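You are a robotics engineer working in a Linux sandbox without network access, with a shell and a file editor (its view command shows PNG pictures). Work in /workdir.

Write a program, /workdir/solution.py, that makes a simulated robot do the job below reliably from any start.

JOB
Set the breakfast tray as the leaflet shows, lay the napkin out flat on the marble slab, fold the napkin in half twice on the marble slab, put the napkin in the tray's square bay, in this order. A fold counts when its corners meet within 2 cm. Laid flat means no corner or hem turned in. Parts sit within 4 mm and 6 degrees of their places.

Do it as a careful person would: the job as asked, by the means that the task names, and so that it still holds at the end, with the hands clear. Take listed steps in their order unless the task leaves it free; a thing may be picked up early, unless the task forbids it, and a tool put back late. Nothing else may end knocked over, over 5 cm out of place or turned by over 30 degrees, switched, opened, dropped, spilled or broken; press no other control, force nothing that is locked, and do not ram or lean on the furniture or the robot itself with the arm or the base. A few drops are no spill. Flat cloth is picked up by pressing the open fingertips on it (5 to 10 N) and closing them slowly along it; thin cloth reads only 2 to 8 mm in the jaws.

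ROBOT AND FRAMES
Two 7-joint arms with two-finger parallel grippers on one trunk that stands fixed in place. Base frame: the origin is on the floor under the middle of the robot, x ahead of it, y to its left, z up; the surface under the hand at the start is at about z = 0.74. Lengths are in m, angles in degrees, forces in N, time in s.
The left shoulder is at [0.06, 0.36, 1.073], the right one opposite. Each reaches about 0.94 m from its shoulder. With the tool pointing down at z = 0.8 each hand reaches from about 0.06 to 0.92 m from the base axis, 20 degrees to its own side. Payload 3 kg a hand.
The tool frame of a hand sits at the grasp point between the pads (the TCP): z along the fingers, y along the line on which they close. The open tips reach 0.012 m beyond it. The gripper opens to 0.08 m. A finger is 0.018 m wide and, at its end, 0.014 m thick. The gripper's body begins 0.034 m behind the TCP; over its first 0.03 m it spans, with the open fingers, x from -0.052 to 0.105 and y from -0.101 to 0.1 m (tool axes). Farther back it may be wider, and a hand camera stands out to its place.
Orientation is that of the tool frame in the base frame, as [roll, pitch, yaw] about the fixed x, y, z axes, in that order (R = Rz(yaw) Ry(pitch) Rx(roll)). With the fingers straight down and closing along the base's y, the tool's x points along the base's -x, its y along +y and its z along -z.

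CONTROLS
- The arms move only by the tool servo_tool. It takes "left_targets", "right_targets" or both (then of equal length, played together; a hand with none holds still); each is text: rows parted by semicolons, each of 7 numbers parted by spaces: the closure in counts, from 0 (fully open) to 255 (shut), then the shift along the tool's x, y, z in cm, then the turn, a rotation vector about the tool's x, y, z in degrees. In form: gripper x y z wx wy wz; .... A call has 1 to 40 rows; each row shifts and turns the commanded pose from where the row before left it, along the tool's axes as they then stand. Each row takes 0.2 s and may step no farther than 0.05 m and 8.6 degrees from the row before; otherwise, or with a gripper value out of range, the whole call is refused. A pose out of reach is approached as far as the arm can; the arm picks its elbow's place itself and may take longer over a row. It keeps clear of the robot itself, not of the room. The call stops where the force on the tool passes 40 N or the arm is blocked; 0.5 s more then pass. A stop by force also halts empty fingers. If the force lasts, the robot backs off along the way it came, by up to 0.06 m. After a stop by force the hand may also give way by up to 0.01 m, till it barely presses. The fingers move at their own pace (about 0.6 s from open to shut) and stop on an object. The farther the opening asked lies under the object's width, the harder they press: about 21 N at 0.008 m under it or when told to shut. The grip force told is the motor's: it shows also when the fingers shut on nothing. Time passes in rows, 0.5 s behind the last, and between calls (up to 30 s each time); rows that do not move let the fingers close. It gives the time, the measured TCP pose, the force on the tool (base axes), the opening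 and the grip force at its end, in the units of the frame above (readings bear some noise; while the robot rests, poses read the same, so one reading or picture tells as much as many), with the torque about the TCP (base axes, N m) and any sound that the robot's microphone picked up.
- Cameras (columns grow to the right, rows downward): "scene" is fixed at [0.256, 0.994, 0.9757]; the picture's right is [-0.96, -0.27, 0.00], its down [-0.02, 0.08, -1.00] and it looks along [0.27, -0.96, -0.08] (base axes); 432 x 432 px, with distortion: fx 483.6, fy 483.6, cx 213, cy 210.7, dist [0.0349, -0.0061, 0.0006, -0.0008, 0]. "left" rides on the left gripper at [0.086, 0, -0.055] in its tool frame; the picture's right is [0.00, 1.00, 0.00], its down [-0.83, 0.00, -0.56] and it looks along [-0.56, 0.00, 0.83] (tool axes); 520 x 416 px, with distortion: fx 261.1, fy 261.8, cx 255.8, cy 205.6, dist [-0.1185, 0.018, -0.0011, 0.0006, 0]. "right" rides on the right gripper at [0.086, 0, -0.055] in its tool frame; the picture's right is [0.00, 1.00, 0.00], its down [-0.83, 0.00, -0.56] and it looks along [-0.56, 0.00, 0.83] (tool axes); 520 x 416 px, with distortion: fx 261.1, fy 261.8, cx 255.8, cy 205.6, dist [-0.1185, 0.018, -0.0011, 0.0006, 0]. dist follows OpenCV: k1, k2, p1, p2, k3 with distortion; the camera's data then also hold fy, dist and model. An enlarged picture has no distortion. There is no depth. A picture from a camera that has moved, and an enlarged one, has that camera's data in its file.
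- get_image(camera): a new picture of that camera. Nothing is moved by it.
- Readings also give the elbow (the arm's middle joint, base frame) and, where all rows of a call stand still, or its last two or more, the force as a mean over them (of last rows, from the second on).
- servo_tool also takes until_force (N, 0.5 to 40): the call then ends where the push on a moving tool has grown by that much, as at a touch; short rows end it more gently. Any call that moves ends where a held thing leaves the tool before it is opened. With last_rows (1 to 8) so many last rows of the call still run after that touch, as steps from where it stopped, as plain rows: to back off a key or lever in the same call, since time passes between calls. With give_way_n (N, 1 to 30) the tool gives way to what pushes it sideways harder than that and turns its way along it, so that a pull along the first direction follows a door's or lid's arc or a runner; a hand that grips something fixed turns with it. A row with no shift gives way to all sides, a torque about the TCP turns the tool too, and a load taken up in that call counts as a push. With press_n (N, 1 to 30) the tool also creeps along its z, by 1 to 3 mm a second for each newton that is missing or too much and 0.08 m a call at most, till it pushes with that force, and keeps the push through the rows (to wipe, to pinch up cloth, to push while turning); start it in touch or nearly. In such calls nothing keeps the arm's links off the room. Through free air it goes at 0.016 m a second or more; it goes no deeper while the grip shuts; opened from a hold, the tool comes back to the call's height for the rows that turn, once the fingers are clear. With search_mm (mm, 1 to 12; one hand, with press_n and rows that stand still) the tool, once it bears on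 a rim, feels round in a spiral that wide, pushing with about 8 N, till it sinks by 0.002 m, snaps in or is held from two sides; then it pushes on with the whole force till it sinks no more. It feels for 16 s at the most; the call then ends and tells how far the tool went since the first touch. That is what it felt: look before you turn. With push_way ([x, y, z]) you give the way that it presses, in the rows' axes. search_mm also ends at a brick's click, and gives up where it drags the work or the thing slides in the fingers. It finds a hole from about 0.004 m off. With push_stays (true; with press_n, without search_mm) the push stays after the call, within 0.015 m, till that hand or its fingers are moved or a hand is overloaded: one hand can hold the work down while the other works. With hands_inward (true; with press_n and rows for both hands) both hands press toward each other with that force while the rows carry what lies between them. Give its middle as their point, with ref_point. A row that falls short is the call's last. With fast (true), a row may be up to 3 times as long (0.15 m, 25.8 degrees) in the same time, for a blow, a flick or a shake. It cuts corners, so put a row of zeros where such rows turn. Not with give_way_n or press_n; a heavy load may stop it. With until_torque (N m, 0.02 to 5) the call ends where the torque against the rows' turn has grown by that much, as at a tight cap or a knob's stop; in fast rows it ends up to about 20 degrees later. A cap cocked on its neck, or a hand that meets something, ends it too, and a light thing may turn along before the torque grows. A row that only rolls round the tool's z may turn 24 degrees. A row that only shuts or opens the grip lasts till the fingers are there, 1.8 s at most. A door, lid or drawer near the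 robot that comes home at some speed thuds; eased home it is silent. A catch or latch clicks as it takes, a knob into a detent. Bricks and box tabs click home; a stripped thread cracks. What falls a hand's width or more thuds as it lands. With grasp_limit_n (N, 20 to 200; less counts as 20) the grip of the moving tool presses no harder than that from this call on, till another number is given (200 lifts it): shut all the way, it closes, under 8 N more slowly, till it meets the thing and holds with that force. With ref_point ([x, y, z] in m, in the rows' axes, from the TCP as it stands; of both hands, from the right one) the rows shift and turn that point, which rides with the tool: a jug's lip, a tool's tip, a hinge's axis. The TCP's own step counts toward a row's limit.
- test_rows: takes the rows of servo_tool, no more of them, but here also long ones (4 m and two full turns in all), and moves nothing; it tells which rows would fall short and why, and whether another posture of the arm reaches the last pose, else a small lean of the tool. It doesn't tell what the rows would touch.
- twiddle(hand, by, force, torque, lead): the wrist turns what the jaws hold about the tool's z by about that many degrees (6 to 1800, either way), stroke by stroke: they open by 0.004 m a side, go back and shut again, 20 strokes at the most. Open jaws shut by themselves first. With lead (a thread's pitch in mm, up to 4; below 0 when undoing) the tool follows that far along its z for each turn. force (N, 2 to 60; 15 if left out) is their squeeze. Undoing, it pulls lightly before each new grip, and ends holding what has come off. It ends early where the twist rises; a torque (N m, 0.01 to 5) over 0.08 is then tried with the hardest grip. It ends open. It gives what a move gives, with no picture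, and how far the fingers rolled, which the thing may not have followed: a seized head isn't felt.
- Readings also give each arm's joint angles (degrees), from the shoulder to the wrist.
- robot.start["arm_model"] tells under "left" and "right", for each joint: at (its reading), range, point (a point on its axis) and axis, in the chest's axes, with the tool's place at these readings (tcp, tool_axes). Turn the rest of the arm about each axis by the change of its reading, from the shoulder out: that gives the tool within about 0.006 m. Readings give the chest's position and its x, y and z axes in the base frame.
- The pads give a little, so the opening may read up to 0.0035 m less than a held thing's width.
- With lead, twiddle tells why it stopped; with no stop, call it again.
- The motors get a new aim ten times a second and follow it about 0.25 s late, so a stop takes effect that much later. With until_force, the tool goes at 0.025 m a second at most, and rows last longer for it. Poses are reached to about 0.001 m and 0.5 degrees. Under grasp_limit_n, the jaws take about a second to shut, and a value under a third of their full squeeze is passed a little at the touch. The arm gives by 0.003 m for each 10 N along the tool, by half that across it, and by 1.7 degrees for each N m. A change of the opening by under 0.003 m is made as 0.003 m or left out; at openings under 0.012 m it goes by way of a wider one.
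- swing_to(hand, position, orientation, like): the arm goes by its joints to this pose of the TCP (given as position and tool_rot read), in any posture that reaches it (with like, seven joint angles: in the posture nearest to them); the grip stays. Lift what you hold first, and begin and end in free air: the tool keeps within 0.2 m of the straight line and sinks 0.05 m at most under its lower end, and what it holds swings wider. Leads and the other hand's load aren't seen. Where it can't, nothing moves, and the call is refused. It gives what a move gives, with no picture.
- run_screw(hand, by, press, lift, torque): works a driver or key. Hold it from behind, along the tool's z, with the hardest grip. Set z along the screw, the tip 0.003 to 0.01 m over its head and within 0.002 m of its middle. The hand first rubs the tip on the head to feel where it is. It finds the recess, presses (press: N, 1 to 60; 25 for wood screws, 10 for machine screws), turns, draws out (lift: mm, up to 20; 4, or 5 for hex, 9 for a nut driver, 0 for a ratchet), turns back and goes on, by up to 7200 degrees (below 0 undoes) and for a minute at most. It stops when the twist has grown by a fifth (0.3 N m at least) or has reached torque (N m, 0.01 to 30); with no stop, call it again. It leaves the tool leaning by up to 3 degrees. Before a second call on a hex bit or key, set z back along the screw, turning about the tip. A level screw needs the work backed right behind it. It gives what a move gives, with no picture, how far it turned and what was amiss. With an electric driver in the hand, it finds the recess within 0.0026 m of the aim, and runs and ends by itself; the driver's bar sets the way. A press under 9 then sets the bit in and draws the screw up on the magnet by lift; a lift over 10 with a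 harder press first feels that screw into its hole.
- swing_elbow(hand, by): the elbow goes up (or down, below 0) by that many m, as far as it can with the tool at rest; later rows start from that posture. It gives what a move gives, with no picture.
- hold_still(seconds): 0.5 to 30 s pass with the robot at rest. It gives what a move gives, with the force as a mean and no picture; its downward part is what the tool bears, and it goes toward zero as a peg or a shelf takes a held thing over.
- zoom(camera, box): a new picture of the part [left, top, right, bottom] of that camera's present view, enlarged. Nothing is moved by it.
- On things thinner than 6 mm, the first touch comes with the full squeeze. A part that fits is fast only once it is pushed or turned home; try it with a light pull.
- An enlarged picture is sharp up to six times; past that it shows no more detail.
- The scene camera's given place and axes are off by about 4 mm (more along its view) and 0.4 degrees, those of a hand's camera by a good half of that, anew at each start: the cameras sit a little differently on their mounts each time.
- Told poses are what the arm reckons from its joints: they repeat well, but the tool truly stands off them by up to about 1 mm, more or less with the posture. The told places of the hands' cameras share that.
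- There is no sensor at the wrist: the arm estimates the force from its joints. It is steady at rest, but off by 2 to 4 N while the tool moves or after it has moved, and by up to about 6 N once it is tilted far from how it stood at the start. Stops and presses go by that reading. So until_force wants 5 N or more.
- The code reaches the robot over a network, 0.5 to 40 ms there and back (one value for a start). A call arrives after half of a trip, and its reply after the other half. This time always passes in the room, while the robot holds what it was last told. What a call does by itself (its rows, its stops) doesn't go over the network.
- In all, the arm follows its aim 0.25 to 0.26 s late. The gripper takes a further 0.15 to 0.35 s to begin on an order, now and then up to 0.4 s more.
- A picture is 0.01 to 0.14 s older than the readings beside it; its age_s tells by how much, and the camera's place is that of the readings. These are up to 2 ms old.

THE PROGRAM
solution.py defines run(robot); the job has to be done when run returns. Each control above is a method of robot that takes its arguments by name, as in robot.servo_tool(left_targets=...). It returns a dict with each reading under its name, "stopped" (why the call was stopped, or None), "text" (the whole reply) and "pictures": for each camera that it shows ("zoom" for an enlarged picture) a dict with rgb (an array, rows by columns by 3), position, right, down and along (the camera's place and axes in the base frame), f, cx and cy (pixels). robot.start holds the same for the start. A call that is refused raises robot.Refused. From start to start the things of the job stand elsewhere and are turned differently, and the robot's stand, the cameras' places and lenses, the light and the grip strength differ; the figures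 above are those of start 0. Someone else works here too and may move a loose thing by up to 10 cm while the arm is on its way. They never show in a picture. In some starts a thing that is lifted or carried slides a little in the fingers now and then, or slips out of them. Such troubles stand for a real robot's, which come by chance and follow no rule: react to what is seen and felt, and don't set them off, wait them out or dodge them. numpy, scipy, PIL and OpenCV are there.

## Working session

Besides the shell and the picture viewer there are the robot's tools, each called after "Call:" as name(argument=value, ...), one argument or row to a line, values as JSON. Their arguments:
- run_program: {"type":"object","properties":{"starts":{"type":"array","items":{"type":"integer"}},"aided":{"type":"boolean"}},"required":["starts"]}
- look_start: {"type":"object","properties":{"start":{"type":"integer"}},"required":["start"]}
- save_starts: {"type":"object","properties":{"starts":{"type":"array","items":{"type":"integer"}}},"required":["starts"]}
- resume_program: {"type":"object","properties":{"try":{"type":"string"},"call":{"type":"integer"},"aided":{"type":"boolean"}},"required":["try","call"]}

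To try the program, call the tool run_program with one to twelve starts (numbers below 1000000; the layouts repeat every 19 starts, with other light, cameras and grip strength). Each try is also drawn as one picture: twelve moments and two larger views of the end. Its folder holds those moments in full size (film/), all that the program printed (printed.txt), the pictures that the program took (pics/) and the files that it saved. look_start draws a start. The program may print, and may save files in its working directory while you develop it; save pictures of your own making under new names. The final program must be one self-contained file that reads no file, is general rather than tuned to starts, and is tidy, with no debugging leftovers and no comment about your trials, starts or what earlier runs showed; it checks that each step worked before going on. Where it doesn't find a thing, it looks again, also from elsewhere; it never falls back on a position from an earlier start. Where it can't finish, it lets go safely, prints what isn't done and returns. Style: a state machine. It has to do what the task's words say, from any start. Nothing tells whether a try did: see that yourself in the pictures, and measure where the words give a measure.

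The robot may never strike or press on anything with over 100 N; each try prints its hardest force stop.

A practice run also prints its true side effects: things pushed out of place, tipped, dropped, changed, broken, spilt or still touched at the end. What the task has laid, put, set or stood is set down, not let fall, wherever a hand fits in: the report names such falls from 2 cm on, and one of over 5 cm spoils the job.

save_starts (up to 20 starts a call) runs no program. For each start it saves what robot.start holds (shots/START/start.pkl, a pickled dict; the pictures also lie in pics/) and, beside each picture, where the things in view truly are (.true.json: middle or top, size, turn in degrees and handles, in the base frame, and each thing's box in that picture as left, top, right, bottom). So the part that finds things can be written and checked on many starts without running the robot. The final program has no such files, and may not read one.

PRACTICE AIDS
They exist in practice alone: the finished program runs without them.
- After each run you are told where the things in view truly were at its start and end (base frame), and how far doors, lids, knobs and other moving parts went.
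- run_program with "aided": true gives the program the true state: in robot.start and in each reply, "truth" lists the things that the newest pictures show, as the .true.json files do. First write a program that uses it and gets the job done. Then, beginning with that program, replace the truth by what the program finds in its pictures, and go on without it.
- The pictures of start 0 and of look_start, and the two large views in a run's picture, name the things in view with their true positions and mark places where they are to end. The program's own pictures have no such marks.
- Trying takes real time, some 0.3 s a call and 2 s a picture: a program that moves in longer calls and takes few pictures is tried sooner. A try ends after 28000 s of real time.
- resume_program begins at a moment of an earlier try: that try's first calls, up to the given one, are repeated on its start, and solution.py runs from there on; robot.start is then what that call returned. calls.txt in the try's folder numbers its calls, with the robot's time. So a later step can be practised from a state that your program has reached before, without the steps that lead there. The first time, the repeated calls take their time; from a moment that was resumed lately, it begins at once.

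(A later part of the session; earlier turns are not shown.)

```bash
cd /workdir && cat src/70_napkin.py
```

```text
# ---------------------------------------------------------------- handling the napkin

TOUCH = TABLE + TIP
HOVER = TABLE + 0.09
JAWS = 0.04
PINCH_DEPTH = 0.03
TABLE_EDGE = -0.225
OVERHANG = 0.017
SCOOP_LEAN = -25
READY_X, READY_Z = 0.39, 0.13
FOLDED_SIZE = NAPKIN * np.array([[1, 1], [1, 0.5], [0.5, 0.5]])


def pinch_pose(corner, way, yaw, pitch=0.0):
    """The pose, near that yaw, that closes on the cloth inside a corner. The way is the line's angle from its hem."""
    place = to_world(corner.frame, (PINCH_DEPTH, PINCH_DEPTH))
    return pose(place, TOUCH, yaw + wrap(corner.frame[2] + way + 90 - yaw, 180), pitch)


def adjacent(a, b):
    return sum(a.kind) % 2 != sum(b.kind) % 2


def hanging_yaw(hand, pair):
    """The yaw at which to take that hand's corner for the jaws to come square to the hem as it hangs between the hands."""
    frame = pair[hand].frame
    x, y = to_frame(frame, pair[OTHER[hand]].frame[:2])
    hem, turn = (frame[2], 45) if x > y else (frame[2] + 90, -45)
    return -90 * SIDE[hand] - turn - wrap(-90 * SIDE[hand] - hem)


def side_by_side(frame, z, half, lean=0.0):
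    """The poses of both hands on either side of a frame, closing along it and leaning ahead; close ones lean apart."""
    return {hand: pose(to_world(frame, (0, s * half)), TABLE + z, frame[2] - 90 * s, 0,
                       lean * unit(frame[2]) + 6 * (0 < half < 0.1) * unit(frame[2] + 90 * s)) for hand, s in SIDE.items()}


def paths(*stages):
    return {hand: [stage[hand] for stage in stages] for hand in stages[0]}


class NapkinHandler:
    """Spreads, folds and stows the napkin.

    A pinch off the flat leaves a crease, so it is used only to open the heap, and well inside the corners. For all
    else an end is slid out over the table's edge, where a finger gets under it.
    """

    FOLD_PATH = ((0.14, 0.135, SCOOP_LEAN), (0.085, 0.085, -12), (0.045, 0.048, 0), (0.019, 0.023, 0))

    def __init__(self, cell):
        self.cell, self.arms, self.room = cell, cell.arms, cell.room
        self.view = self.sheet = self.end = None
        self.heading = self.expected_y = 0.0
        self.folds = None
        self.missed = []

    @property
    def line(self):
        """How far left of the slab's middle the napkin is worked on, so that both arms are at ease."""
        return np.clip(-self.room.slab[1], 0.015, 0.045)

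    @property
    def top(self):
        return CLOTH + 0.003 * (self.folds or 0)

    def place(self, x, y):
        """A frame on the slab that faces away from the robot."""
        return np.append(self.room.on_slab(x, y), self.room.slab[2])

    # looking

    def overview(self, hand, x=0.0, y=0.0):
        """An enlarged picture of the slab, or of a place beside it, from above."""
        room = self.room
        self.arms.set_opening(hand, OPEN)
        for distance, slant in ((0.47, 24), (0.47, 31), (0.44, 38)):
            if self.cell.travel(hand, viewpoint(room.on_slab(x + 0.09, y), distance, 0, slant)):
                if self.arms.twist(hand) > 45:
                    self.arms.swing(hand, self.arms.aim[hand])
                return self.arms.zoom(hand, lift(to_world(room.slab, rectangle((x - 0.03, y), (0.44, 0.54))), TABLE))
        raise Trouble("there is no view of the slab")

    def ground(self):
        """The part of the table on which the napkin may lie."""
        return to_world(self.room.slab, make_grid((TABLE_EDGE + 0.003, -0.5), (self.leaflet_foot() + 0.03, 0.34), 0.0015))

    def survey(self):
        """Finds the napkin as it lies now, following it where it runs out of the picture."""
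        room, y, elsewhere = self.room, self.expected_y, [0.0, -0.27, 0.25]
        for _ in range(6):
            hand = "left" if y > 0.05 and room.on_slab(0, y)[1] > 0.1 else "right"
            self.cell.park(OTHER[hand])
            self.view = self.overview(hand, y=y)
            self.sheet = find_sheet(self.view, self.ground(), self.heading)
            note(self.view, (), "survey")  #dev
            print("  sheet", self.sheet and (to_frame(room.slab, self.sheet.frame), self.sheet.size, round(self.sheet.fill, 3)))  #dev
            if self.sheet:
                across = to_frame(room.slab, self.sheet.points)[:, 1]
                if np.abs(across - y).max() < 0.26:
                    self.heading = self.sheet.frame[2]
                    return
                y = (across.min() + across.max()) / 2
            else:
                elsewhere = [other for other in elsewhere if other != y]
                if not elsewhere:
                    break
                y = elsewhere[0]
        raise Trouble("the napkin is nowhere to be seen")

    def leaflet_foot(self):
        """How far ahead of the slab's middle the leaflet begins."""
        room = self.room
        return min(to_frame(room.slab, to_world(room.leaflet, [[0, -0.17], [0, 0.17]]))[:, 0])

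    def open_corner(self, far, hand):
        """That corner of the napkin's rectangle, told by its checks."""
        guess = sheet_corner(self.sheet, far, hand)
        return max((fit_corner(self.view, guess._replace(kind=kind), 0.014, 8) for kind in KINDS), key=lambda c: c.score)

    def on_slab(self):
        return np.all(np.abs(to_frame(self.room.slab, self.sheet.points)) < SLAB / 2 + 0.008)

    def reaches_edge(self):
        return to_frame(self.room.slab, self.sheet.points)[:, 0].min() < TABLE_EDGE + 0.006

    def has_size(self, folds):
        """Whether the napkin is a smooth rectangle, as large as that many folds leave it."""
        excess = self.sheet.size - FOLDED_SIZE[folds]
        return self.sheet.fill > 0.86 and np.all((excess > -0.016) & (excess < 0.026))

    def lies_flat(self):
        """Whether the napkin shows its whole square, with all four corners turned out."""
        if not self.has_size(0):
            return False
        corners = [self.open_corner(far, hand) for far in (False, True) for hand in HANDS]
        print("  flat", *["%d%d %.2f %s" % (*c.kind, c.score, c.frame) for c in corners])  #dev
        return min(corner.score for corner in corners) > 0.85

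    def find_hem(self):
        """Notes a hem that lies straight and faces the robot, with both corners out. False where there is none."""
        corners = find_corners(self.view, self.sheet.points.min(0) - 0.02, self.sheet.points.max(0) + 0.02)
        for left, right in itertools.permutations([corner for corner in corners if corner.score > 0.85], 2):
            across = (left.frame - right.frame)[:2]
            askew = wrap(bearing(across) - 90 - np.array([left.frame[2] + 90, right.frame[2], self.room.slab[2]]))
            if adjacent(left, right) and abs(norm(across) - NAPKIN) < 0.012 and np.all(np.abs(askew) < (10, 10, 35)):
                self.end = end_between(self.view, left.frame[:2], right.frame[:2], self.top)
                return True
        return False

    def note_near_end(self):
        """Notes the end of the flat or folded napkin that is to be lifted next."""
        if self.folds == 0:
            corners = [self.open_corner(False, hand) for hand in HANDS]
        else:
            corners = [fit_corner(self.view, sheet_corner(self.sheet, False, hand), 0.009, 5) for hand in HANDS]
        note(self.view, corners, "end")  #dev
        self.end = end_between(self.view, *(corner.frame[:2] for corner in corners), self.top)

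    def follows_end(self):
        self.end = self.end and follow_end(self.view, self.end, self.top)
        return self.end is not None

    def end_places(self, inset=0.0):
        """Where the noted end lies at each side, in the slab's frame."""
        return {hand: to_frame(self.room.slab, to_world(self.end.frame, (0, s * (self.end.width / 2 - inset))))
                for hand, s in SIDE.items()}

    def overhangs(self):
        """Whether the noted end sticks out over the table's edge as far as the fingers need."""
        places = np.array(list(self.end_places().values()))
        print("  end", *places)  #dev
        return np.all(np.abs(TABLE_EDGE - places[:, 0] - OVERHANG) < 0.0045)

    def off_bay(self):
        """Where the napkin's middle lies from the middle of the tray's bay."""
        return to_frame(self.room.tray, self.sheet.frame[:2]) - BAY

    def in_bay(self):
        reach = np.abs(to_frame(self.room.tray, self.sheet.points) - BAY).max(-1)
        print("  bay", self.off_bay(), np.percentile(reach, [99, 99.8, 100]))  #dev
        return np.percentile(reach, 99.8) < BAY_SIDE / 2

    # the fingers

    def stances(self, hand, corner, yaw):
        """The ways, pitches and poses in which the hand has room to pinch there, with both fingers on the table."""
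        for way, turn, pitch in itertools.product((45, 0, 90), (0, -180, 180), (0, -15, 15)):
            p = pinch_pose(corner, way, yaw + turn, pitch)
            nearest = to_frame(self.room.slab, p[:2])[0] - JAWS / 2 * abs(unit(p[3])[1])
            if (nearest > TABLE_EDGE + 0.003 and wrist_allows(hand, p) and arm_strain(hand, p) < 1
                    and self.room.clearance(shifted(p, dz=0.01), hand_points(JAWS)) > 0.005):
                yield way, pitch, p

    def hover(self, hand, corner, yaw):
        """Takes the hand over the cloth in the first way that has room. Gives that way and the hand's pitch."""
        self.arms.set_opening(hand, JAWS)
        for way, pitch, p in self.stances(hand, corner, yaw):
            if self.cell.travel(hand, at_height(p, HOVER)) and self.arms.reaches({hand: [p]}):
                return way, pitch
        raise Trouble(f"the {hand} hand cannot get at the napkin")

    def touch(self, hand, p):
        """Lowers the fingertips until they bear on the cloth."""
        if self.arms.move(hand, shifted(p, dz=0.03), settle=2):
            raise Trouble("something is in the way of the fingers")
        self.arms.move(hand, shifted(p, dz=-0.008), step=0.004, until_force=5)

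    def pinch(self, hand, p):
        """Presses the open fingertips on the cloth, closes them along it and lifts it a little."""
        arms = self.arms
        self.touch(hand, p)
        arms.grip([hand], JAWS, JAWS, 0.014, 0, 0, 0, press_n=7)
        arms.aim[hand] = arms.measured(hand)
        print("  PINCH", hand, p, arms.aim[hand][2], arms.opening(hand))  #dev
        arms.move(hand, shifted(p, dz=0.025), step=0.01, settle=1)
        print("    width", arms.opening(hand))  #dev
        return self.holds(hand)

    def holds(self, hand):
        return self.arms.closure[hand] == counts(0) and self.arms.opening(hand) > 0.0001

    def rise(self, hand):
        """Opens the fingers and takes them off the cloth."""
        arms = self.arms
        arms.set_opening(hand, JAWS)
        arms.move(hand, arms.aim[hand], at_height(arms.aim[hand], max(arms.aim[hand][2], HOVER)), settle=2)

    def release(self, hand):
        self.arms.grip([hand], JAWS, JAWS)
        self.rise(hand)
        with self.cell.keeping_off(OTHER[hand]):
            self.cell.park(hand)

    def carry(self, waypoints, **options):
        stopped = self.arms.move_both(waypoints, **options)
        print("  carry", *[(self.arms.measured(h)[:4], self.arms.opening(h)) for h in waypoints], stopped or "")  #dev
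        if stopped or not all(self.holds(hand) for hand in waypoints):
            raise Trouble(f"the napkin was not carried ({stopped or 'it slipped'})")

    def let_go(self, strokes, opening=0.03):
        """Opens the fingers and strokes the cloth that they held flat, each hand by its own shift."""
        arms = self.arms
        for hand in strokes:
            arms.set_opening(hand, opening)
        arms.move_both({hand: [arms.aim[hand]] for hand in strokes}, settle=3)
        ends = {hand: shifted(arms.aim[hand], *stroke) for hand, stroke in strokes.items()}
        arms.move_both({hand: [end] for hand, end in ends.items()}, step=0.008)
        arms.move_both({hand: [at_height(end, HOVER)] for hand, end in ends.items()}, step=0.02)

    def slide(self, start, goal, floor=TABLE, yaw=0.0):
        """Presses the open fingers on the napkin at one frame and slides it to the other.

        The cloth lags a little behind the fingers, so they go that much farther, and never by a short way.
        """
        arms, hand = self.arms, "right"
        turn = 1.04 * (goal[2] - start[2])
        via = start[:2] if norm((goal - start)[:2]) > 0.025 or floor > TABLE else goal[:2] + 0.025 * unit(self.room.slab[2])
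        beyond = goal[:2] + 0.003 * unit(bearing(goal[:2] - via))
        first = pose(start, floor + TIP, yaw - turn / 2)
        arms.set_opening(hand, 0.07)
        if not self.cell.travel(hand, at_height(first, HOVER)):
            raise Trouble("the hand cannot get over the napkin")
        self.touch(hand, first)
        z = arms.aim[hand][2]
        stopped = arms.move(hand, pose(via, z, first[3]), pose(beyond, z, yaw + turn / 2), step=0.008, turn=4, press_n=4, settle=1)
        arms.aim[hand] = arms.measured(hand)
        print("  slide", stopped, arms.aim[hand])  #dev
        arms.move(hand, at_height(arms.aim[hand], HOVER), step=0.02)
        self.heading += goal[2] - start[2]

    def slide_to_middle(self):
        """Slides the napkin onto the slab, as near to its middle as the leaflet allows."""
        far = min(self.leaflet_foot() - 0.006, 0.14)
        self.slide(self.sheet.frame, self.place(far - self.sheet.size[0] / 2, self.line))

    def offer(self):
        """Slides the napkin till the noted end sticks out over the table's edge."""
        reach = FOLDED_SIZE[self.folds or 0][0] / 2 - 0.015 * (self.folds is None)
        end, self.end = self.end, None
        self.slide(np.append(to_world(end.frame, (reach, 0)), end.frame[2]), self.place(TABLE_EDGE - OVERHANG + reach, self.line))
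        self.end = end._replace(frame=self.place(TABLE_EDGE - OVERHANG, self.line))

    def scoop(self, hands):
        """Gets a finger of each hand under the overhanging end, and lifts that between the jaws."""
        arms, under, above, shut = self.arms, {}, {}, {}
        places = self.end_places(0.015 if len(hands) == 2 else self.end.width / 2)
        leaning = side_by_side(self.room.slab, 0, (places["left"] - places["right"])[1] / 2, SCOOP_LEAN)
        for hand in hands:
            (x, y), (_, across, along) = places[hand], axes(leaning[hand]).T
            tips = [lift(self.room.on_slab(x, y), TABLE - 0.35 * (TABLE_EDGE - x) - 0.016) + SIDE[hand] * OPEN / 2 * across,
                    lift(self.room.on_slab(TABLE_EDGE - 0.003, y), TABLE + 0.007)]
            under[hand], shut[hand] = (np.append(tip - TIP * along, leaning[hand][3:]) for tip in tips)
            above[hand] = shifted(under[hand], *(-0.06 * along))
            ready = self.place(max(-0.17, READY_X - self.room.slab[0]), self.line)
            arms.swing(hand, side_by_side(ready, READY_Z, 0.16, -30)[hand], -120)
            arms.set_opening(hand, OPEN)
        stopped = arms.move_both(paths(above), step=0.03) or arms.move_both(paths(under), step=0.01, settle=2)
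        print("  joints", *[arms.reading[hand + "_joint angles"] for hand in hands], stopped)  #dev
        if stopped or arms.move_fingers(shut, 0, 14):
            raise Trouble("the fingers did not get under the napkin")
        intool(self, "shut")  #dev
        [fingers(self, hand, "shut") for hand in hands]  #dev
        if not all(self.holds(hand) for hand in hands):
            raise Trouble("the napkin's end was not caught")

    def lift_end(self, x, z):
        """Lifts the noted end by both sides to that place and draws it taut. Gives its line and half of the span."""
        arms, width, line = self.arms, self.end.width, to_frame(self.room.slab, self.end.frame[:2])[1]
        self.scoop(("right", "left"))
        self.end, self.folds = None, None
        half = norm((arms.aim["left"] - arms.aim["right"])[:2]) / 2
        self.carry(paths(side_by_side(self.place(-0.215, line), 0.08, half, SCOOP_LEAN),
                         side_by_side(self.place(x, line), z, half, SCOOP_LEAN)), step=0.02, settle=2)
        arms.move_both(paths(side_by_side(self.place(x, line), z, width / 2 - 0.002, SCOOP_LEAN)), step=0.0015, until_force=5)
        print("  taut", half, norm((arms.aim["left"] - arms.aim["right"])[:2]) / 2, width, arms.force("left"), arms.force("right"))  #dev
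        intool(self, "taut")  #dev
        return line, norm((arms.aim["left"] - arms.aim["right"])[:2]) / 2 - 0.0015

    # laying it flat

    def take(self, hand, grip, yaw):
        """Takes the napkin inside a corner, where a close look shows that, or inside a place on its rim."""
        self.missed.append(grip.frame[:2])
        print("  take", hand, grip)  #dev
        way, pitch = self.hover(hand, grip, yaw)
        for _ in range(2):
            if grip.kind:
                view = self.arms.look(hand)
                grip = fit_corner(view, grip, 0.024, 12)
                note(view, [grip])  #dev
                if grip.score < 0.55:
                    break
            if self.pinch(hand, pinch_pose(grip, way, self.arms.aim[hand][3], pitch)):
                return
            self.rise(hand)
        raise Trouble("the napkin was not caught")

    def best_pair(self, grips):
        """The grips for both hands that are most like the two ends of one hem, or None."""
        middle, options = self.sheet.points.mean(0), []
        for left, right in itertools.permutations(grips, 2):
            across = (left.frame - right.frame)[:2]
            if 0.2 < norm(across) < 0.335 and (not (left.kind and right.kind) or adjacent(left, right)):
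                aside = abs((middle - left.frame[:2]) @ unit(bearing(across) + 90))
                through_middle = max(norm(across) - 0.25, 0) * max(0.05 - aside, 0)
                worth = left.score + right.score + across[1] - 5 * max(0.03 - across[1], 0) - 300 * through_middle
                options.append((worth, {"left": left, "right": right}))
        for worth, pair in sorted(options, key=lambda option: -option[0])[:200]:
            if all(any(self.stances(hand, grip, hanging_yaw(hand, pair))) for hand, grip in pair.items()):
                print("  pair", round(worth, 2))  #dev
                return pair
        return None

    def draw_out(self, hand):
        """Lifts the napkin by what the hand holds of it, and lays it out toward the hand's own side."""
        arms, s = self.arms, SIDE[hand]
        places = ((-0.15, -0.1, 0.42), (-0.1, -0.02, 0.26), (0.0, 0.11, 0.08), (0.03, 0.15, 0.05), (0.03, 0.15, 0.02))
        path = [pose(self.room.on_slab(x, 0.02 + s * y), TABLE + z, -45 * s) for x, y, z in places]
        self.carry({hand: [at_height(arms.aim[hand], max(arms.aim[hand][2], TABLE + 0.2)), *path]}, step=0.03, settle=2)
        self.let_go({hand: (0.01, 0.02 * s)})
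        self.missed.clear()

    def shake_out(self, grips):
        """Takes the napkin by the best grip alone and draws it out."""
        for grip in grips:
            hand = "left" if grip.frame[1] > self.room.slab[1] - 0.03 else "right"
            if any(self.stances(hand, grip, -90 * SIDE[hand])):
                self.cell.park(OTHER[hand])
                self.take(hand, grip, -90 * SIDE[hand])
                return self.draw_out(hand)
        raise Trouble("no hand can get at the napkin")

    def spread(self, one_handed):
        """Takes the napkin by the two likeliest corners of a hem, stretches it between them and lays it down."""
        grips = [grip for grip in find_grips(self.view, self.sheet) if all(norm(grip.frame[:2] - place) > 0.03 for place in self.missed)]
        self.folds, self.heading, self.expected_y = None, self.room.slab[2], 0.0
        pair = None if one_handed else self.best_pair(grips)
        note(self.view, pair.values() if pair else grips[:1], "pair")  #dev
        if not pair:
            return self.shake_out(grips)
        first, second = sorted(HANDS, key=lambda hand: pair[hand].score)
        self.cell.park(second)
        self.take(first, pair[first], hanging_yaw(first, pair))
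        with self.cell.keeping_off(first):
            self.take(second, pair[second], hanging_yaw(second, pair))
        half = self.stretch()
        if half < 0.168:
            return self.lay_down(half)
        self.release(first)
        self.draw_out(second)

    def abreast(self, x, z, half, yaw=-90, lean=0):
        """The poses of both hands, side by side over the slab; the yaw is the left one's."""
        line = 0.02 + max(half - 0.145, 0)
        return {hand: pose(self.room.on_slab(x, line + SIDE[hand] * half), TABLE + z, SIDE[hand] * yaw, 0, (lean, 0))
                for hand in HANDS}

    def stretch(self):
        """Hangs the napkin between the hands and draws it taut. Gives half of the span."""
        arms = self.arms
        half = min(norm((arms.aim["left"] - arms.aim["right"])[:2]) / 2, 0.1)
        raised = {hand: at_height(arms.aim[hand], TABLE + 0.14) for hand in HANDS}
        self.carry(paths(raised, self.abreast(-0.1, 0.36, half)), step=0.03, settle=2)
        for hand in HANDS:
            arms.raise_elbow(hand)
        arms.move_both(paths(self.abreast(-0.1, 0.36, 0.175)), step=0.006, until_force=5)
        half = norm((arms.measured("left") - arms.measured("right"))[:2]) / 2
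        print("  half", half, arms.force("left"), arms.force("right"))  #dev
        snap(arms.robot, "taut")  #dev
        if not all(self.holds(hand) for hand in HANDS):
            raise Trouble("the napkin slipped")
        return half

    def lay_down(self, half):
        """Lets the hanging napkin down beyond the table's edge, and draws it over that and along the slab."""
        half -= 0.005
        end = min(0.11, self.leaflet_foot() - 0.04)
        for back, lean in ((-0.28, 12), (-0.26, 12), (-0.24, 0)):
            way = paths(self.abreast(back, 0.36, half, lean=lean), self.abreast(back, 0.2, half, lean=lean),
                        self.abreast(-0.2, 0.15, half), self.abreast(-0.05, 0.06, half, -45), self.abreast(end - 0.04, 0.035, half, 0))
            if self.arms.reaches(way):
                break
        print("  back", back)  #dev
        self.carry(way, step=0.025)
        self.carry(paths(self.abreast(end, 0.017, half, 0)), step=0.01, settle=1)
        self.let_go({hand: (0, 0.04 * SIDE[hand]) for hand in HANDS})
        self.missed.clear()

    def hang_out(self):
        """Hangs the napkin from the noted hem, so that what is turned in falls out, and draws it down on the slab."""
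        arms = self.arms
        line, half = self.lift_end(-0.17, 0.2)
        far = min(0.17, self.leaflet_foot() - 0.015)
        high, over, low = (side_by_side(self.place(x, line), z, half, SCOOP_LEAN)
                           for x, z in ((-0.12, 0.36), (far - 0.02, 0.36), (far - 0.35, 0.028)))
        self.carry(paths(high, over), step=0.025, settle=4)
        snap(arms.robot, "over")  #dev
        self.carry(paths(low), step=0.02, settle=1)
        arms.move_fingers({hand: shifted(arms.aim[hand], -0.004) for hand in HANDS}, 0.025, 5)
        arms.move_both({hand: [shifted(arms.aim[hand], -0.02, 0, 0.02), shifted(arms.aim[hand], -0.01, 0, 0.07)] for hand in HANDS}, step=0.015)
        self.heading = self.room.slab[2]

    # folding

    def fold(self):
        """Takes the near end by both sides and lays it on the far end, which it finds on the way."""
        arms, folds, width = self.arms, self.folds, self.end.width
        far = min(0.045, self.leaflet_foot() - 0.095)
        line, half = self.lift_end(far - 0.224, 0.16)
        below = Sheet(self.place(far - 0.08, line), np.array([0.16, width]))
        corners = {hand: sheet_corner(below, True, hand) for hand in HANDS}
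        for stage, (back, z, lean) in enumerate(self.FOLD_PATH):
            left, right = (corner.frame[:2] for corner in corners.values())
            heading = bearing(left - right) - 90
            aside = (norm(left - right) - width) / 2 * folds
            frame = np.append(to_world(np.append((left + right) / 2, heading), (-back, aside)), heading)
            self.carry(paths(side_by_side(frame, z + 0.003 * folds, half, lean)), step=0.015, settle=2 * (stage % 2))
            if stage == 1:
                snap(arms.robot, "k1")  #dev
                views = {hand: arms.look(hand) for hand in HANDS}
                corners = {hand: fit_corner(views[hand], corner, 0.03, 10) for hand, corner in corners.items()}
                [note(views[h], [corners[h]], "k1") for h in HANDS]  #dev
                if min(corner.score for corner in corners.values()) < 0.62:
                    raise Trouble("the far corners of the napkin do not show")
        intool(self, "end")  #dev
        [note(arms.look(hand), (), "end") for hand in HANDS]  #dev
        arms.move_fingers({hand: shifted(arms.aim[hand], *(0.025 * unit(heading))) for hand in HANDS}, 0.026, 8)
        [fingers(self, hand, "open") for hand in HANDS]  #dev
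        arms.move_both({hand: [at_height(arms.aim[hand], HOVER)] for hand in HANDS}, step=0.02)
        self.heading, self.folds = heading - 90 * (folds == 0), folds + 1

    # putting it away

    def stow(self):
        """Takes the napkin by its last fold, turns that toward the tray and draws it over the rim into the bay."""
        arms, room, hand = self.arms, self.room, "right"
        line = to_frame(room.slab, self.end.frame[:2])[1]
        self.scoop([hand])
        self.end = None
        turning = []
        for share in np.linspace(0, 1, 7)[1:]:
            heading = room.slab[2] + 90 * share
            place = room.on_slab(-0.155 + 0.03 * share, line) - (0.078 + 0.015 * share) * unit(heading)
            turning.append(pose(place, TABLE + 0.02 + 0.012 * share, heading + 90, 0, SCOOP_LEAN * (1 - share) * unit(heading)))
        self.carry({hand: turning}, step=0.01, turn=4, settle=1)
        report(arms.robot, "stow")  #dev
        drawing = [pose(to_world(room.tray, BAY + (x, y)), TABLE + z, room.tray[2] + 180)
                   for x, y, z in ((0.01, 0.2, 0.05), (0.003, 0.14, 0.075), (0, 0.04, 0.075), (0, -0.02, 0.055), (0, -0.06, 0.042))]
        for part in (drawing[:2], drawing[2:3], drawing[3:]):
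            self.carry({hand: part}, step=0.015, settle=1)
            report(arms.robot, "stow")  #dev
        arms.move_fingers({hand: shifted(arms.aim[hand], dy=-0.005)}, 0.026, 5)
        arms.move(hand, at_height(arms.aim[hand], HOVER), step=0.02)
        self.heading, self.expected_y = room.tray[2], -0.29

    def centre_in_bay(self):
        tray = self.room.tray
        self.slide(self.sheet.frame, np.append(to_world(tray, BAY), tray[2]), TRAY_FLOOR)

    def free_hands(self):
        """Lets down on the slab what the hands still hold up of the napkin, and takes them off it."""
        arms = self.arms
        high = [hand for hand in HANDS if self.holds(hand) and arms.aim[hand][2] > TABLE + 0.09]
        if high:
            self.folds = self.end = None
            for hand in set(HANDS) - set(high):
                self.release(hand)
            shift = self.room.on_slab(-0.03, self.line) - np.mean([arms.aim[hand][:2] for hand in high], 0)
            over = {hand: shifted(arms.aim[hand], *shift) for hand in high}
            for goals in (over, {hand: at_height(p, TABLE + 0.06) for hand, p in over.items()}):
                arms.move_both(paths(goals), step=0.025)
        arms.grip(HANDS, JAWS, JAWS)
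        for hand in sorted(HANDS, key=lambda hand: -arms.aim[hand][2]):
            self.release(hand)
```

```bash
cd /workdir && cat src/90_job.py && cat src/10_base.py
```

```text
# ---------------------------------------------------------------- the job

class State(enum.Enum):
    LOOK_ROUND = "finding the slab, the tray and the leaflet"
    CALIBRATE = "calibrating the hand cameras"
    FIND_PARTS = "finding the parts"
    SET_PART = "seating a part"
    FREE_PART = "putting a held part aside"
    CHECK_TRAY = "checking the tray"
    READ_NAPKIN = "looking at the napkin"
    SPREAD = "laying the napkin flat"
    HANG_OUT = "hanging the napkin out from a hem"
    MIDDLE = "sliding the napkin onto the slab"
    OFFER = "sliding the napkin to the table's edge"
    FOLD = "folding the napkin"
    STOW = "putting the napkin in the bay"
    CENTRE = "centring the napkin in the bay"
    FREE_NAPKIN = "letting go of the napkin"
    LAST_CHECK = "checking the finished tray"
    DONE = "done"


class Job:
    """The state machine. The step of each state gives the next state, or raises Trouble."""

    OUTLOOKS = ((0.56, -0.1), (0.5, -0.22), (0.62, 0.0))
    CALIBRATION_VIEWS = (((-0.05, 0.4, 20, 8), (-0.05, 0.3, 100, 25), (-0.08, 0.36, 170, 10), (-0.02, 0.27, 60, 15)),
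                         ((0.04, 0.3, 0, 15), (-0.12, 0.28, 140, 15), (0.0, 0.34, -30, 20)))

    def __init__(self, robot):
        self.cell = Cell(robot)
        self.arms, self.room = self.cell.arms, self.cell.room
        self.setter, self.napkin = TraySetter(self.cell), NapkinHandler(self.cell)
        self.visits, self.tries = collections.Counter(), collections.Counter()
        self.outlook, self.stowed = [], False
        # For each state: its step, the state that follows a trouble, and how often it may be entered.
        self.states = {
            State.LOOK_ROUND: (self.look_round, State.LOOK_ROUND, len(self.OUTLOOKS)),
            State.CALIBRATE: (self.calibrate_cameras, State.CALIBRATE, 2),
            State.FIND_PARTS: (self.find_parts, State.FIND_PARTS, 16),
            State.SET_PART: (self.set_part, State.FREE_PART, 30),
            State.FREE_PART: (self.free_part, State.FREE_PART, 14),
            State.CHECK_TRAY: (self.check_tray, State.CHECK_TRAY, 18),
            State.READ_NAPKIN: (self.read_napkin, State.FREE_NAPKIN, 70),
            State.SPREAD: (self.spread, State.FREE_NAPKIN, 12),
            State.HANG_OUT: (self.hang_out, State.FREE_NAPKIN, 12),
            State.MIDDLE: (self.slide_to_middle, State.FREE_NAPKIN, 12),
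            State.OFFER: (self.offer, State.FREE_NAPKIN, 30),
            State.FOLD: (self.fold, State.FREE_NAPKIN, 12),
            State.STOW: (self.stow, State.FREE_NAPKIN, 6),
            State.CENTRE: (self.centre, State.FREE_NAPKIN, 5),
            State.FREE_NAPKIN: (self.free_napkin, State.FREE_NAPKIN, 16),
            State.LAST_CHECK: (self.last_check, State.LAST_CHECK, 3),
        }

    def run(self):
        state = State.LOOK_ROUND
        while state is not State.DONE:
            step, after_trouble, most = self.states[state]
            self.visits[state] += 1
            if NO_TRAY and self.arms.reading["clock"] > 720: return print("Gave up: time")  #dev
            if self.visits[state] > most:
                return self.give_up(state)
            print("==", state.name, self.arms.reading["clock"])  #dev
            try:
                before = state  #dev
                state = step()
                watch(self, before)  #dev
            except (Trouble, self.arms.robot.Refused) as trouble:
                print(f"Trouble while {state.value}: {trouble}.")
                state = after_trouble
        print("The tray is set, and the napkin lies folded in its bay.")

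    def give_up(self, state):
        """Sets down what is held, takes the hands clear and says what is not done."""
        for free in (self.setter.free_hands, self.napkin.free_hands, self.clear_hands) if self.room.relief else ():
            with contextlib.suppress(Trouble, self.arms.robot.Refused):
                free()
        undone = [f"seat the {name}" for name in ORDER if name not in self.setter.seated]
        if not self.stowed:
            undone += ["lay the napkin flat and fold it once", "fold it a second time", "put it in the bay"][self.napkin.folds or 0:]
        print(f"Gave up {state.value}. Not done: {', '.join(undone) or 'the last check'}.")

    def clear_hands(self):
        for hand in HANDS:
            self.cell.park(hand)

    # the room

    def look_round(self):
        arms, room = self.arms, self.room
        arms.move_both({hand: [at_height(arms.aim[hand], 1.08), Cell.parking(hand)] for hand in HANDS})
        arms.move("right", viewpoint(self.OUTLOOKS[self.visits[State.LOOK_ROUND] - 1], 0.5, 0, 16), settle=2)
        views = self.outlook
        views.append(arms.look("right"))
        room.slab, slab_score = fit_outline(views, slab_edges(), np.array([0.57, 0.0, 0.0]), 0.2, 6)
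        room.tray, tray_score = fit_outline(views, tray_edges(0.015), np.append(room.on_slab(0, -0.35), 0), 0.12, 30)
        arms.move("right", viewpoint(room.on_slab(0.02, 0), 0.45, 10, 30), settle=2)
        views.append(arms.look("right"))
        room.leaflet, leaflet_score = fit_outline(views, leaflet_edges(), np.append(room.on_slab(0.16, 0), 0), 0.14, 15)
        print("slab", room.slab, slab_score, room.tray, tray_score, room.leaflet, leaflet_score)  #dev
        _SC["S"] = room.slab  #dev
        if slab_score < 0.15 or min(tray_score, leaflet_score) < 0.28:
            raise Trouble("they do not all show")
        room.chart()
        return State.CALIBRATE

    def calibrate_camera(self, hand):
        """Finds how that camera sits on its mount, and its colour cast. Gives the views that were taken for it."""
        grid, views = to_world(self.room.slab * [1, 1, 0], make_grid((-0.2, -0.22), (0.12, 0.22), 0.001)), []
        for spots in self.CALIBRATION_VIEWS:
            views += self.cell.views(hand, *[(x, 0, far, -SIDE[hand] * yaw, slant) for x, far, yaw, slant in spots])
            correction = calibrate(views, grid) if views else None
            if correction is not None:
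                self.arms.correction[hand], self.arms.white[hand] = correction, marble_tint(views, grid[::4, ::4])
                print("calib", hand, len(views), correction, self.arms.white[hand])  #dev
                return views
        raise Trouble(f"the {hand} camera's views of the slab do not agree")

    def calibrate_cameras(self):
        room, views = self.room, self.outlook
        above = self.calibrate_camera("right")[0]
        for view in views:
            view.correct(self.arms.correction["right"])
        room.slab = fit_outline(views, slab_edges(), room.slab, 0.012, 1)[0]
        room.tray = fit_outline(views, tray_edges(0.008), room.tray, 0.012, 2)[0]
        room.leaflet = fit_outline(views, leaflet_edges(), room.leaflet, 0.012, 2)[0]
        sheet = find_sheet(above, self.napkin.ground(), 0)
        if sheet:
            room.napkin = sheet.points
        room.chart()
        self.calibrate_camera("left")
        return State.FIND_PARTS

    # the tray

    def find_parts(self):
        self.setter.survey()
        if NO_TRAY: self.setter.check_tray = lambda: 0; return self.turn_to_napkin()  #dev
        return State.SET_PART

    def set_part(self):
        name = next((name for name in ORDER if name not in self.setter.seated), None)
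        if name is None:
            return State.CHECK_TRAY
        self.tries[name] += 1
        print(name)  #dev
        if self.tries[name] > 2 and not self.stowed: self.setter.check_tray = lambda: 0; print("SKIP", name); return self.turn_to_napkin()  #dev
        self.setter.set_part(name)
        return State.SET_PART

    def free_part(self):
        self.setter.free_hands()
        return State.CHECK_TRAY

    def check_tray(self):
        self.setter.check_tray()
        return self.turn_to_napkin() if len(self.setter.seated) == len(ORDER) else State.FIND_PARTS

    # the napkin

    def turn_to_napkin(self):
        self.room.napkin = np.zeros((0, 2))
        self.room.chart()
        return State.READ_NAPKIN

    def read_napkin(self):
        """Sees how the napkin lies, which tells whether the last step worked and what comes next."""
        napkin = self.napkin
        napkin.survey()
        if napkin.follows_end():
            if not napkin.overhangs():
                return State.OFFER
            return {None: State.HANG_OUT, 0: State.FOLD, 1: State.FOLD, 2: State.STOW}[napkin.folds]
        if napkin.folds == 2 and norm(napkin.off_bay()) < 0.08:
            return State.LAST_CHECK if napkin.in_bay() else State.CENTRE
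        if napkin.reaches_edge() and napkin.sheet.fill > 0.8:
            return State.MIDDLE
        if not (napkin.folds and napkin.has_size(napkin.folds)):
            napkin.folds = None
            if not napkin.lies_flat():
                return State.OFFER if napkin.find_hem() else State.SPREAD
            if not napkin.on_slab():
                return State.MIDDLE
            napkin.folds = 0
        napkin.note_near_end()
        return State.OFFER

    def spread(self):
        self.napkin.spread(one_handed=self.visits[State.SPREAD] % 4 == 0)
        return State.READ_NAPKIN

    def hang_out(self):
        self.napkin.hang_out()
        return State.READ_NAPKIN

    def slide_to_middle(self):
        self.napkin.slide_to_middle()
        return State.READ_NAPKIN

    def offer(self):
        self.napkin.offer()
        return State.READ_NAPKIN

    def fold(self):
        self.napkin.fold()
        return State.READ_NAPKIN

    def stow(self):
        self.setter.find_tray()
        self.room.chart()
        self.napkin.stow()
        return State.READ_NAPKIN

    def centre(self):
        self.napkin.centre_in_bay()
        return State.READ_NAPKIN

    def free_napkin(self):
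        self.napkin.free_hands()
        return State.READ_NAPKIN

    def last_check(self):
        self.stowed = True
        self.setter.check_tray()
        if len(self.setter.seated) < len(ORDER):
            return State.DONE  #dev
            return State.FIND_PARTS
        self.clear_hands()
        return State.DONE


def run(robot):
    Job(robot).run()
"""Sets the breakfast tray, lays the napkin flat, folds it twice and puts it in the tray's bay."""
import collections
import contextlib
import copy
import enum
import itertools

import cv2
import numpy as np
from scipy import ndimage, optimize
from scipy.spatial.transform import Rotation

TABLE = 0.74
UP = np.array([0.0, 0.0, 1.0])
HANDS = ("left", "right")
SIDE = {"left": 1, "right": -1}
OTHER = {"left": "right", "right": "left"}
SHOULDER = {"left": np.array([0.06, 0.36]), "right": np.array([0.06, -0.36])}
WRIST_RANGE = {"left": (-195, 105), "right": (-105, 195)}
OPEN = 0.08
TIP = 0.012
CAMERA_AT = np.array([0.0855, 0.0, -0.054])
CAMERA_PITCH = 34.0


class Trouble(Exception):
    """A step did not work out."""


# ---------------------------------------------------------------- geometry

def unit(degrees):
    a = np.radians(degrees)
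    return np.stack([np.cos(a), np.sin(a)], -1)


def bearing(v):
    v = np.asarray(v)
    return np.degrees(np.arctan2(v[..., 1], v[..., 0]))


def wrap(degrees, period=360.0):
    return (degrees + period / 2) % period - period / 2


def norm(v):
    return np.linalg.norm(v, axis=-1)


def lift(xy, z):
    xy = np.asarray(xy, float)[..., :2]
    return np.concatenate([xy, np.broadcast_to(z, xy.shape[:-1])[..., None]], -1)


def to_world(frame, points):
    """Points given in a planar frame (x, y, heading) as points of the base frame."""
    points = np.array(points, float)
    points[..., :2] = frame[:2] + points[..., :1] * unit(frame[2]) + points[..., 1:2] * unit(frame[2] + 90)
    return points


def to_frame(frame, points):
    points = np.array(points, float)
    d = points[..., :2] - frame[:2]
    points[..., :2] = np.stack([d @ unit(frame[2]), d @ unit(frame[2] + 90)], -1)
    return points


def turned(v, about, degrees):
    return Rotation.from_rotvec(np.multiply(about, degrees), degrees=True).apply(v)


def pose(xy, z, yaw, pitch=0.0, lean=(0.0, 0.0)):
    """A tool pose as (x, y, z, yaw, tilt about x, tilt about y).

    Yaw is the way the camera faces. Pitch tilts the wrist that way, about the closing line; lean tilts it
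    toward a direction of the base frame, by the vector's length in degrees.
    """
    toward = pitch * unit(yaw) + lean
    return np.array([xy[0], xy[1], z, yaw, -toward[1], toward[0]], float)


def shifted(p, dx=0.0, dy=0.0, dz=0.0):
    return p + [dx, dy, dz, 0, 0, 0]


def at_height(p, z):
    return shifted(p, dz=z - p[2])


def axes(p):
    tilt = Rotation.from_rotvec([p[4], p[5], 0], degrees=True)
    return (tilt * Rotation.from_euler("z", p[3], degrees=True)).as_matrix() @ np.diag([-1.0, 1.0, -1.0])


def pose_from(position, rot, near_yaw):
    matrix = Rotation.from_euler("xyz", rot, degrees=True).as_matrix()
    up = -matrix[:, 2]
    axis = np.cross([0, 0, 1], up)
    tilt = axis / max(norm(axis), 1e-9) * np.arccos(np.clip(up[2], -1, 1))
    yaw = bearing(-(Rotation.from_rotvec(-tilt).as_matrix() @ matrix)[:, 0])
    return np.array([*position, near_yaw + wrap(yaw - near_yaw), *np.degrees(tilt[:2])])


def viewpoint(target, distance, yaw, slant=0.0):
    """The pose whose camera looks at a table point from that far, slanted from straight down."""
    p = pose((0, 0), 0, yaw, CAMERA_PITCH - slant)
    back = np.array([*(-np.sin(np.radians(slant)) * unit(yaw)), np.cos(np.radians(slant))])
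    p[:3] = lift(target, TABLE) + distance * back - axes(p) @ CAMERA_AT
    return p


def wrist_allows(hand, p):
    low, high = WRIST_RANGE[hand]
    return low <= p[3] - bearing(p[:2] - SHOULDER[hand]) <= high


# ---------------------------------------------------------------- pictures

def box_points(x, y, z):
    return np.array([[a, b, c] for a in x for b in y for c in z])


class View:
    """A picture of a hand camera with its place, corrected by that camera's calibration.

    Its tones are the logs of red over green and of green over blue, both zero on marble, and of the brightness.
    """

    def __init__(self, picture, tool, opening, correction, white):
        self.rgb, self.white = picture["rgb"], white
        self.size = np.array(self.rgb.shape[1::-1])
        self.focal = np.array([picture["f"], picture.get("fy", picture["f"])])
        self.middle = np.array([picture["cx"], picture["cy"]])
        self.dist = np.array(picture.get("dist", np.zeros(5)), float)
        self.told_position = np.array(picture["position"], float)
        self.told_axes = np.array([picture["right"], picture["down"], picture["along"]], float).T
        self.tool, self.opening, self.floor = tool, opening, 0.0
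        self.correct(correction)
        self.free = self._unhidden()
        log = np.log(cv2.GaussianBlur(self.rgb.astype(np.float32), (0, 0), 0.9) + 8)
        red, green, blue = np.moveaxis(log, -1, 0)
        self.tones = np.float32(np.stack([red - green - white[0], green - blue - white[1], log.mean(-1)], -1))

    def correct(self, correction):
        """Applies a shift and a turn of the camera on its mount, and a shift in the base frame."""
        self.correction = correction
        self.position = self.told_position + self.told_axes @ correction[:3] + correction[6:]
        self.axes = self.told_axes @ Rotation.from_rotvec(correction[3:6]).as_matrix()

    def project(self, points):
        d = np.float32((np.asarray(points) - self.position) @ self.axes)
        depth = np.maximum(d[..., 2], 1e-3)
        x, y = np.clip(d[..., 0] / depth, -2, 2), np.clip(d[..., 1] / depth, -2, 2)
        k1, k2, p1, p2, _ = self.dist.tolist()
        r2 = x * x + y * y
        k = 1 + k1 * r2 + k2 * r2 * r2
        bent = [x * k + 2 * p1 * x * y + p2 * (r2 + 2 * x * x), y * k + p1 * (r2 + 2 * y * y) + 2 * p2 * x * y]
        return np.stack(bent, -1) * self.focal + self.middle

    def ground(self, pixels, z=TABLE):
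        """Where the rays of these pixels meet the level z."""
        flat = ((np.asarray(pixels, float) - self.middle) / self.focal).reshape(-1, 1, 2)
        rays = lift(cv2.undistortPoints(flat, np.eye(3), self.dist)[:, 0], 1.0) @ self.axes.T
        return (self.position + rays * ((z - self.position[2]) / rays[:, 2:]))[:, :2]

    def _unhidden(self):
        """The pixels that the hand's own fingers and body leave free."""
        free = np.ones(self.rgb.shape[:2], np.uint8)
        gap = self.opening / 2
        blocks = [box_points((-0.03, 0.022), (y, y + 0.04), (-0.04, -0.032)) for y in np.arange(-0.1, 0.09, 0.04)]
        for s in (-1, 1):
            pad = box_points((-0.011, 0.011), (s * (gap - 0.002), s * (gap + 0.016)), (-0.009, 0.014))
            root = box_points((-0.012, 0.012), (s * (gap + 0.004), s * (gap + 0.028)), (-0.04, -0.026))
            blocks += [pad, np.vstack([pad[::2], root])]
        for block in blocks:
            self._hide(free, self.tool[:3] + block @ axes(self.tool).T)
        free[[0, -1]] = free[:, [0, -1]] = 0
        return free

    def _hide(self, free, points):
        cv2.fillConvexPoly(free, cv2.convexHull(np.round(self.project(points)).astype(np.int32)), 0)

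    def behind(self, bodies, floor=0.0):
        """The same view without what lies under the floor, or what these bodies, each given by its points, cover."""
        view = copy.copy(self)
        view.free, view.floor = self.free.copy(), floor
        for points in bodies:
            self._hide(view.free, points)
        return view

    def sample(self, image, pixels, border=cv2.BORDER_REPLICATE):
        flat = np.asarray(pixels, np.float32).reshape(-1, 2)
        padded = np.pad(flat, ((0, -len(flat) % 512), (0, 0))).reshape(-1, 512, 2)
        values = cv2.remap(image, padded, None, cv2.INTER_LINEAR, borderMode=border)
        return values.reshape(-1, *image.shape[2:])[:len(flat)].reshape(*pixels.shape[:-1], *image.shape[2:])

    def sees(self, pixels):
        return self.sample(self.free, pixels, cv2.BORDER_CONSTANT) > 0

    def tones_at(self, points):
        """The tones at these points, and which of the points are in sight."""
        pixels = self.project(points)
        return self.sample(self.tones, pixels), self.sees(pixels) & (points[..., 2] > self.floor)

    def contrast(self, points, normals, reach, sharp=False):
        """How plainly an edge shows across each point, from 0 to 1, and which of the points are in sight.

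        With sharp, what goes on changing outside the edge, as in soft shade or in print, does not count.
        """
        weights = np.float32([2.5, 2.0, 1.0])
        (inner, seen), (outer, seen_too) = (self.tones_at(points + s * reach * normals) for s in (-1, 1))
        step = norm((inner - outer) * weights)
        noise = norm((self.tones_at(points + 3 * reach * normals)[0] - outer) * weights) if sharp else 0.0
        return (step - noise) / (step + noise + 0.15), seen & seen_too


def make_grid(low, high, step):
    x, y = (np.arange(a, b + step / 2, step) for a, b in zip(low, high))
    return np.stack(np.meshgrid(x, y, indexing="ij"), -1)


# ---------------------------------------------------------------- the arms

def counts(opening):
    return int(round(np.clip(255 * (1 - opening / OPEN), 0, 255)))


class Arms:
    """Moves the hands to poses of the base frame and takes their pictures."""

    def __init__(self, robot):
        self.robot = robot
        self.reading = robot.start
        self.aim = {hand: np.zeros(6) for hand in HANDS}
        self.aim = {hand: self.measured(hand) for hand in HANDS}
        self.closure = {hand: counts(self.opening(hand)) for hand in HANDS}
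        self.correction = {hand: np.zeros(9) for hand in HANDS}
        self.white = {hand: np.array([0.11, 0.12]) for hand in HANDS}
        self.lens = {}

    def measured(self, hand):
        return pose_from(self.reading[hand + "_position"], self.reading[hand + "_tool_rot"], self.aim[hand][3])

    def opening(self, hand):
        return self.reading[hand + "_grip_width"]

    def force(self, hand):
        return np.array(self.reading.get(hand + "_mean force", self.reading[hand + "_force"]))

    def _track(self, paths, step, turn):
        """The poses, row by row, that take each hand through its waypoints in step with the other."""
        tracks = {hand: [self.aim[hand]] for hand in paths}
        for goals in zip(*paths.values()):
            spans = [goal - track[-1] for goal, track in zip(goals, tracks.values())]
            n = max(max(norm(s[:3]) / step, np.hypot(s[3], norm(s[4:])) * 1.15 / turn) for s in spans)
            n = max(1, int(np.ceil(n - 1e-6)))
            for span, track in zip(spans, tracks.values()):
                start = track[-1]
                track += [start + span * (i + 1) / n for i in range(n)]
        return tracks

    def _rows(self, hand, track, closure=None):
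        """The rows of a track, in the course of which the fingers go evenly to the closure, if one is given."""
        rows = []
        closures = np.linspace(self.closure[hand], self.closure[hand] if closure is None else closure, len(track))
        for a, b, fingers in zip(track, track[1:], closures[1:]):
            shift = axes(a).T @ (b[:3] - a[:3]) * 100
            turn = Rotation.from_matrix(axes(a).T @ axes(b)).as_rotvec(degrees=True)
            rows.append(f"{fingers:.0f} " + " ".join(f"{v:.4f}" for v in (*shift, *turn)))
        return rows

    def _servo(self, rows, **options):
        self.reading = self.robot.servo_tool(**{h + "_targets": ";".join(r) for h, r in rows.items()}, **options)
        if "40 N" in (self.reading["stopped"] or ""): print("HARD", self.reading["clock"], options, self.reading["stopped"][:150])  #dev
        return self.reading["stopped"]

    def move_both(self, paths, step=0.045, turn=8.4, settle=0, **options):
        """Runs the waypoints of one hand or both. Tells why the move ended early, or None."""
        tracks = self._track(paths, step, turn)
        tracks = {hand: track + [track[-1]] * settle for hand, track in tracks.items()}
        for first in range(0, len(next(iter(tracks.values()))) - 1, 40):
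            part = {hand: track[first:first + 41] for hand, track in tracks.items()}
            stopped = self._servo({hand: self._rows(hand, track) for hand, track in part.items()}, **options)
            for hand, track in part.items():
                self.aim[hand] = track[-1]
                miss = self.measured(hand) - track[-1]
                if stopped or norm(miss[:3]) > 0.003 or norm(miss[3:]) > 1.5:
                    self.aim[hand] = self.measured(hand)
                if not stopped and (norm(miss[:3]) > 0.012 or norm(miss[3:]) > 5):
                    stopped = "fell short"
                    print("SHORT", hand, miss, track[-1], [l for l in self.reading["text"].split("\n") if "reach" in l or hand + "_joint" in l])  #dev
            if stopped:
                return stopped
        return None

    def move(self, hand, *waypoints, **options):
        return self.move_both({hand: waypoints}, **options)

    def twist(self, hand):
        """How far the upper arm or the forearm is rolled out of the arm's upright plane."""
        return np.abs(self.reading[hand + "_joint angles"])[[2, 4]].max()

    def raise_elbow(self, hand):
        if self.twist(hand) > 25:
            print("  elbow", hand, self.reading[hand + "_joint angles"], self.reading["clock"], end=" ")  #dev
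            with contextlib.suppress(self.robot.Refused):
                self.reading = self.robot.swing_elbow(hand=hand, by=0.2)
            print("->", self.reading[hand + "_joint angles"], self.reading["clock"], np.round((self.measured(hand) - self.aim[hand]) * [1000, 1000, 1000, 1, 1, 1], 1))  #dev

    def swing(self, hand, goal, roll=0.0):
        """Goes to the goal by the joints, into the posture with the elbow upright and the forearm rolled that far."""
        rot = Rotation.from_matrix(axes(goal)).as_euler("xyz", degrees=True)
        s, aside = SIDE[hand], float(bearing(goal[:2] - SHOULDER[hand]))
        like = [-s * aside, 0, 0, 145, roll, 40, s * (float(goal[3]) - aside) - roll]
        try:
            self.reading = self.robot.swing_to(hand=hand, position=goal[:3].tolist(), orientation=rot.tolist(), like=like)
        except self.robot.Refused as refusal:
            raise Trouble(f"the {hand} arm finds no way back") from refusal
        self.aim[hand] = goal.copy()
        self.aim[hand] = self.measured(hand)
        print("  SWING", hand, self.aim[hand], self.reading[hand + "_joint angles"])  #dev

    def home_in(self, hand, goal, tolerance=0.0006):
        """Takes out what a free hand's measured pose still lacks of the goal."""
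        for _ in range(3):
            miss = goal - self.measured(hand)
            if norm(miss[:3]) < tolerance and norm(miss[3:]) < 0.6:
                break
            if self.move(hand, self.aim[hand] + miss, settle=1):
                return
        self.aim[hand] = goal.copy()

    def reaches(self, paths):
        """Whether the arms can follow these waypoints from where they are."""
        if not all(wrist_allows(hand, p) for hand, path in paths.items() for p in path):
            return False
        tracks = self._track(paths, 0.15, 30)
        rows = {hand + "_targets": ";".join(self._rows(hand, track)) for hand, track in tracks.items()}
        try:
            return "fall short" not in self.robot.test_rows(**rows)["text"]
        except self.robot.Refused:
            return False

    def set_opening(self, hand, opening):
        """The opening that the next move goes to."""
        self.closure[hand] = counts(opening)

    def grip(self, hands, *openings, **options):
        """Takes the fingers of these hands through the openings while the arms stand still."""
        for hand in hands:
            self.set_opening(hand, openings[-1])
        return self._servo({hand: [f"{counts(w)} 0 0 0 0 0 0" for w in openings] for hand in hands}, **options)

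    def move_fingers(self, goals, opening, steps, **options):
        """Takes the fingers evenly to that opening while their hands move to the goals."""
        rows = {hand: self._rows(hand, np.linspace(self.aim[hand], goal, steps + 1), counts(opening))
                for hand, goal in goals.items()}
        for hand, goal in goals.items():
            self.set_opening(hand, opening)
            rows[hand] += self._rows(hand, [goal] * 3)
        stopped = self._servo(rows, **options)
        for hand, goal in goals.items():
            self.aim[hand] = self.measured(hand) if stopped or options else goal
        return stopped

    def look(self, hand):
        picture = self.robot.get_image(camera=hand)["pictures"][hand]
        return View(picture, self.measured(hand), self.opening(hand), self.correction[hand], self.white[hand])

    def zoom(self, hand, points):
        """An enlarged picture that takes in these points, as far as the camera sees them."""
        whole = self.lens.get(hand) or self.look(hand)
        self.lens[hand] = whole
        tool = self.measured(hand)
        in_tool = (np.reshape(points, (-1, 3)) - tool[:3]) @ axes(tool)
        pixels = whole.project(whole.tool[:3] + in_tool @ axes(whole.tool).T)
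        low, high = np.clip(pixels.min(0), 0, whole.size), np.clip(pixels.max(0), 0, whole.size)
        span = whole.size * np.clip(np.max((high - low) / whole.size), 0.17, 1.0)
        corner = np.clip((low + high - span) / 2, 0, whole.size - span)
        box = [int(v) for v in (*corner, *(corner + span))]
        picture = self.robot.zoom(camera=hand, box=box)["pictures"]["zoom"]
        return View(picture, tool, self.opening(hand), self.correction[hand], self.white[hand])
```

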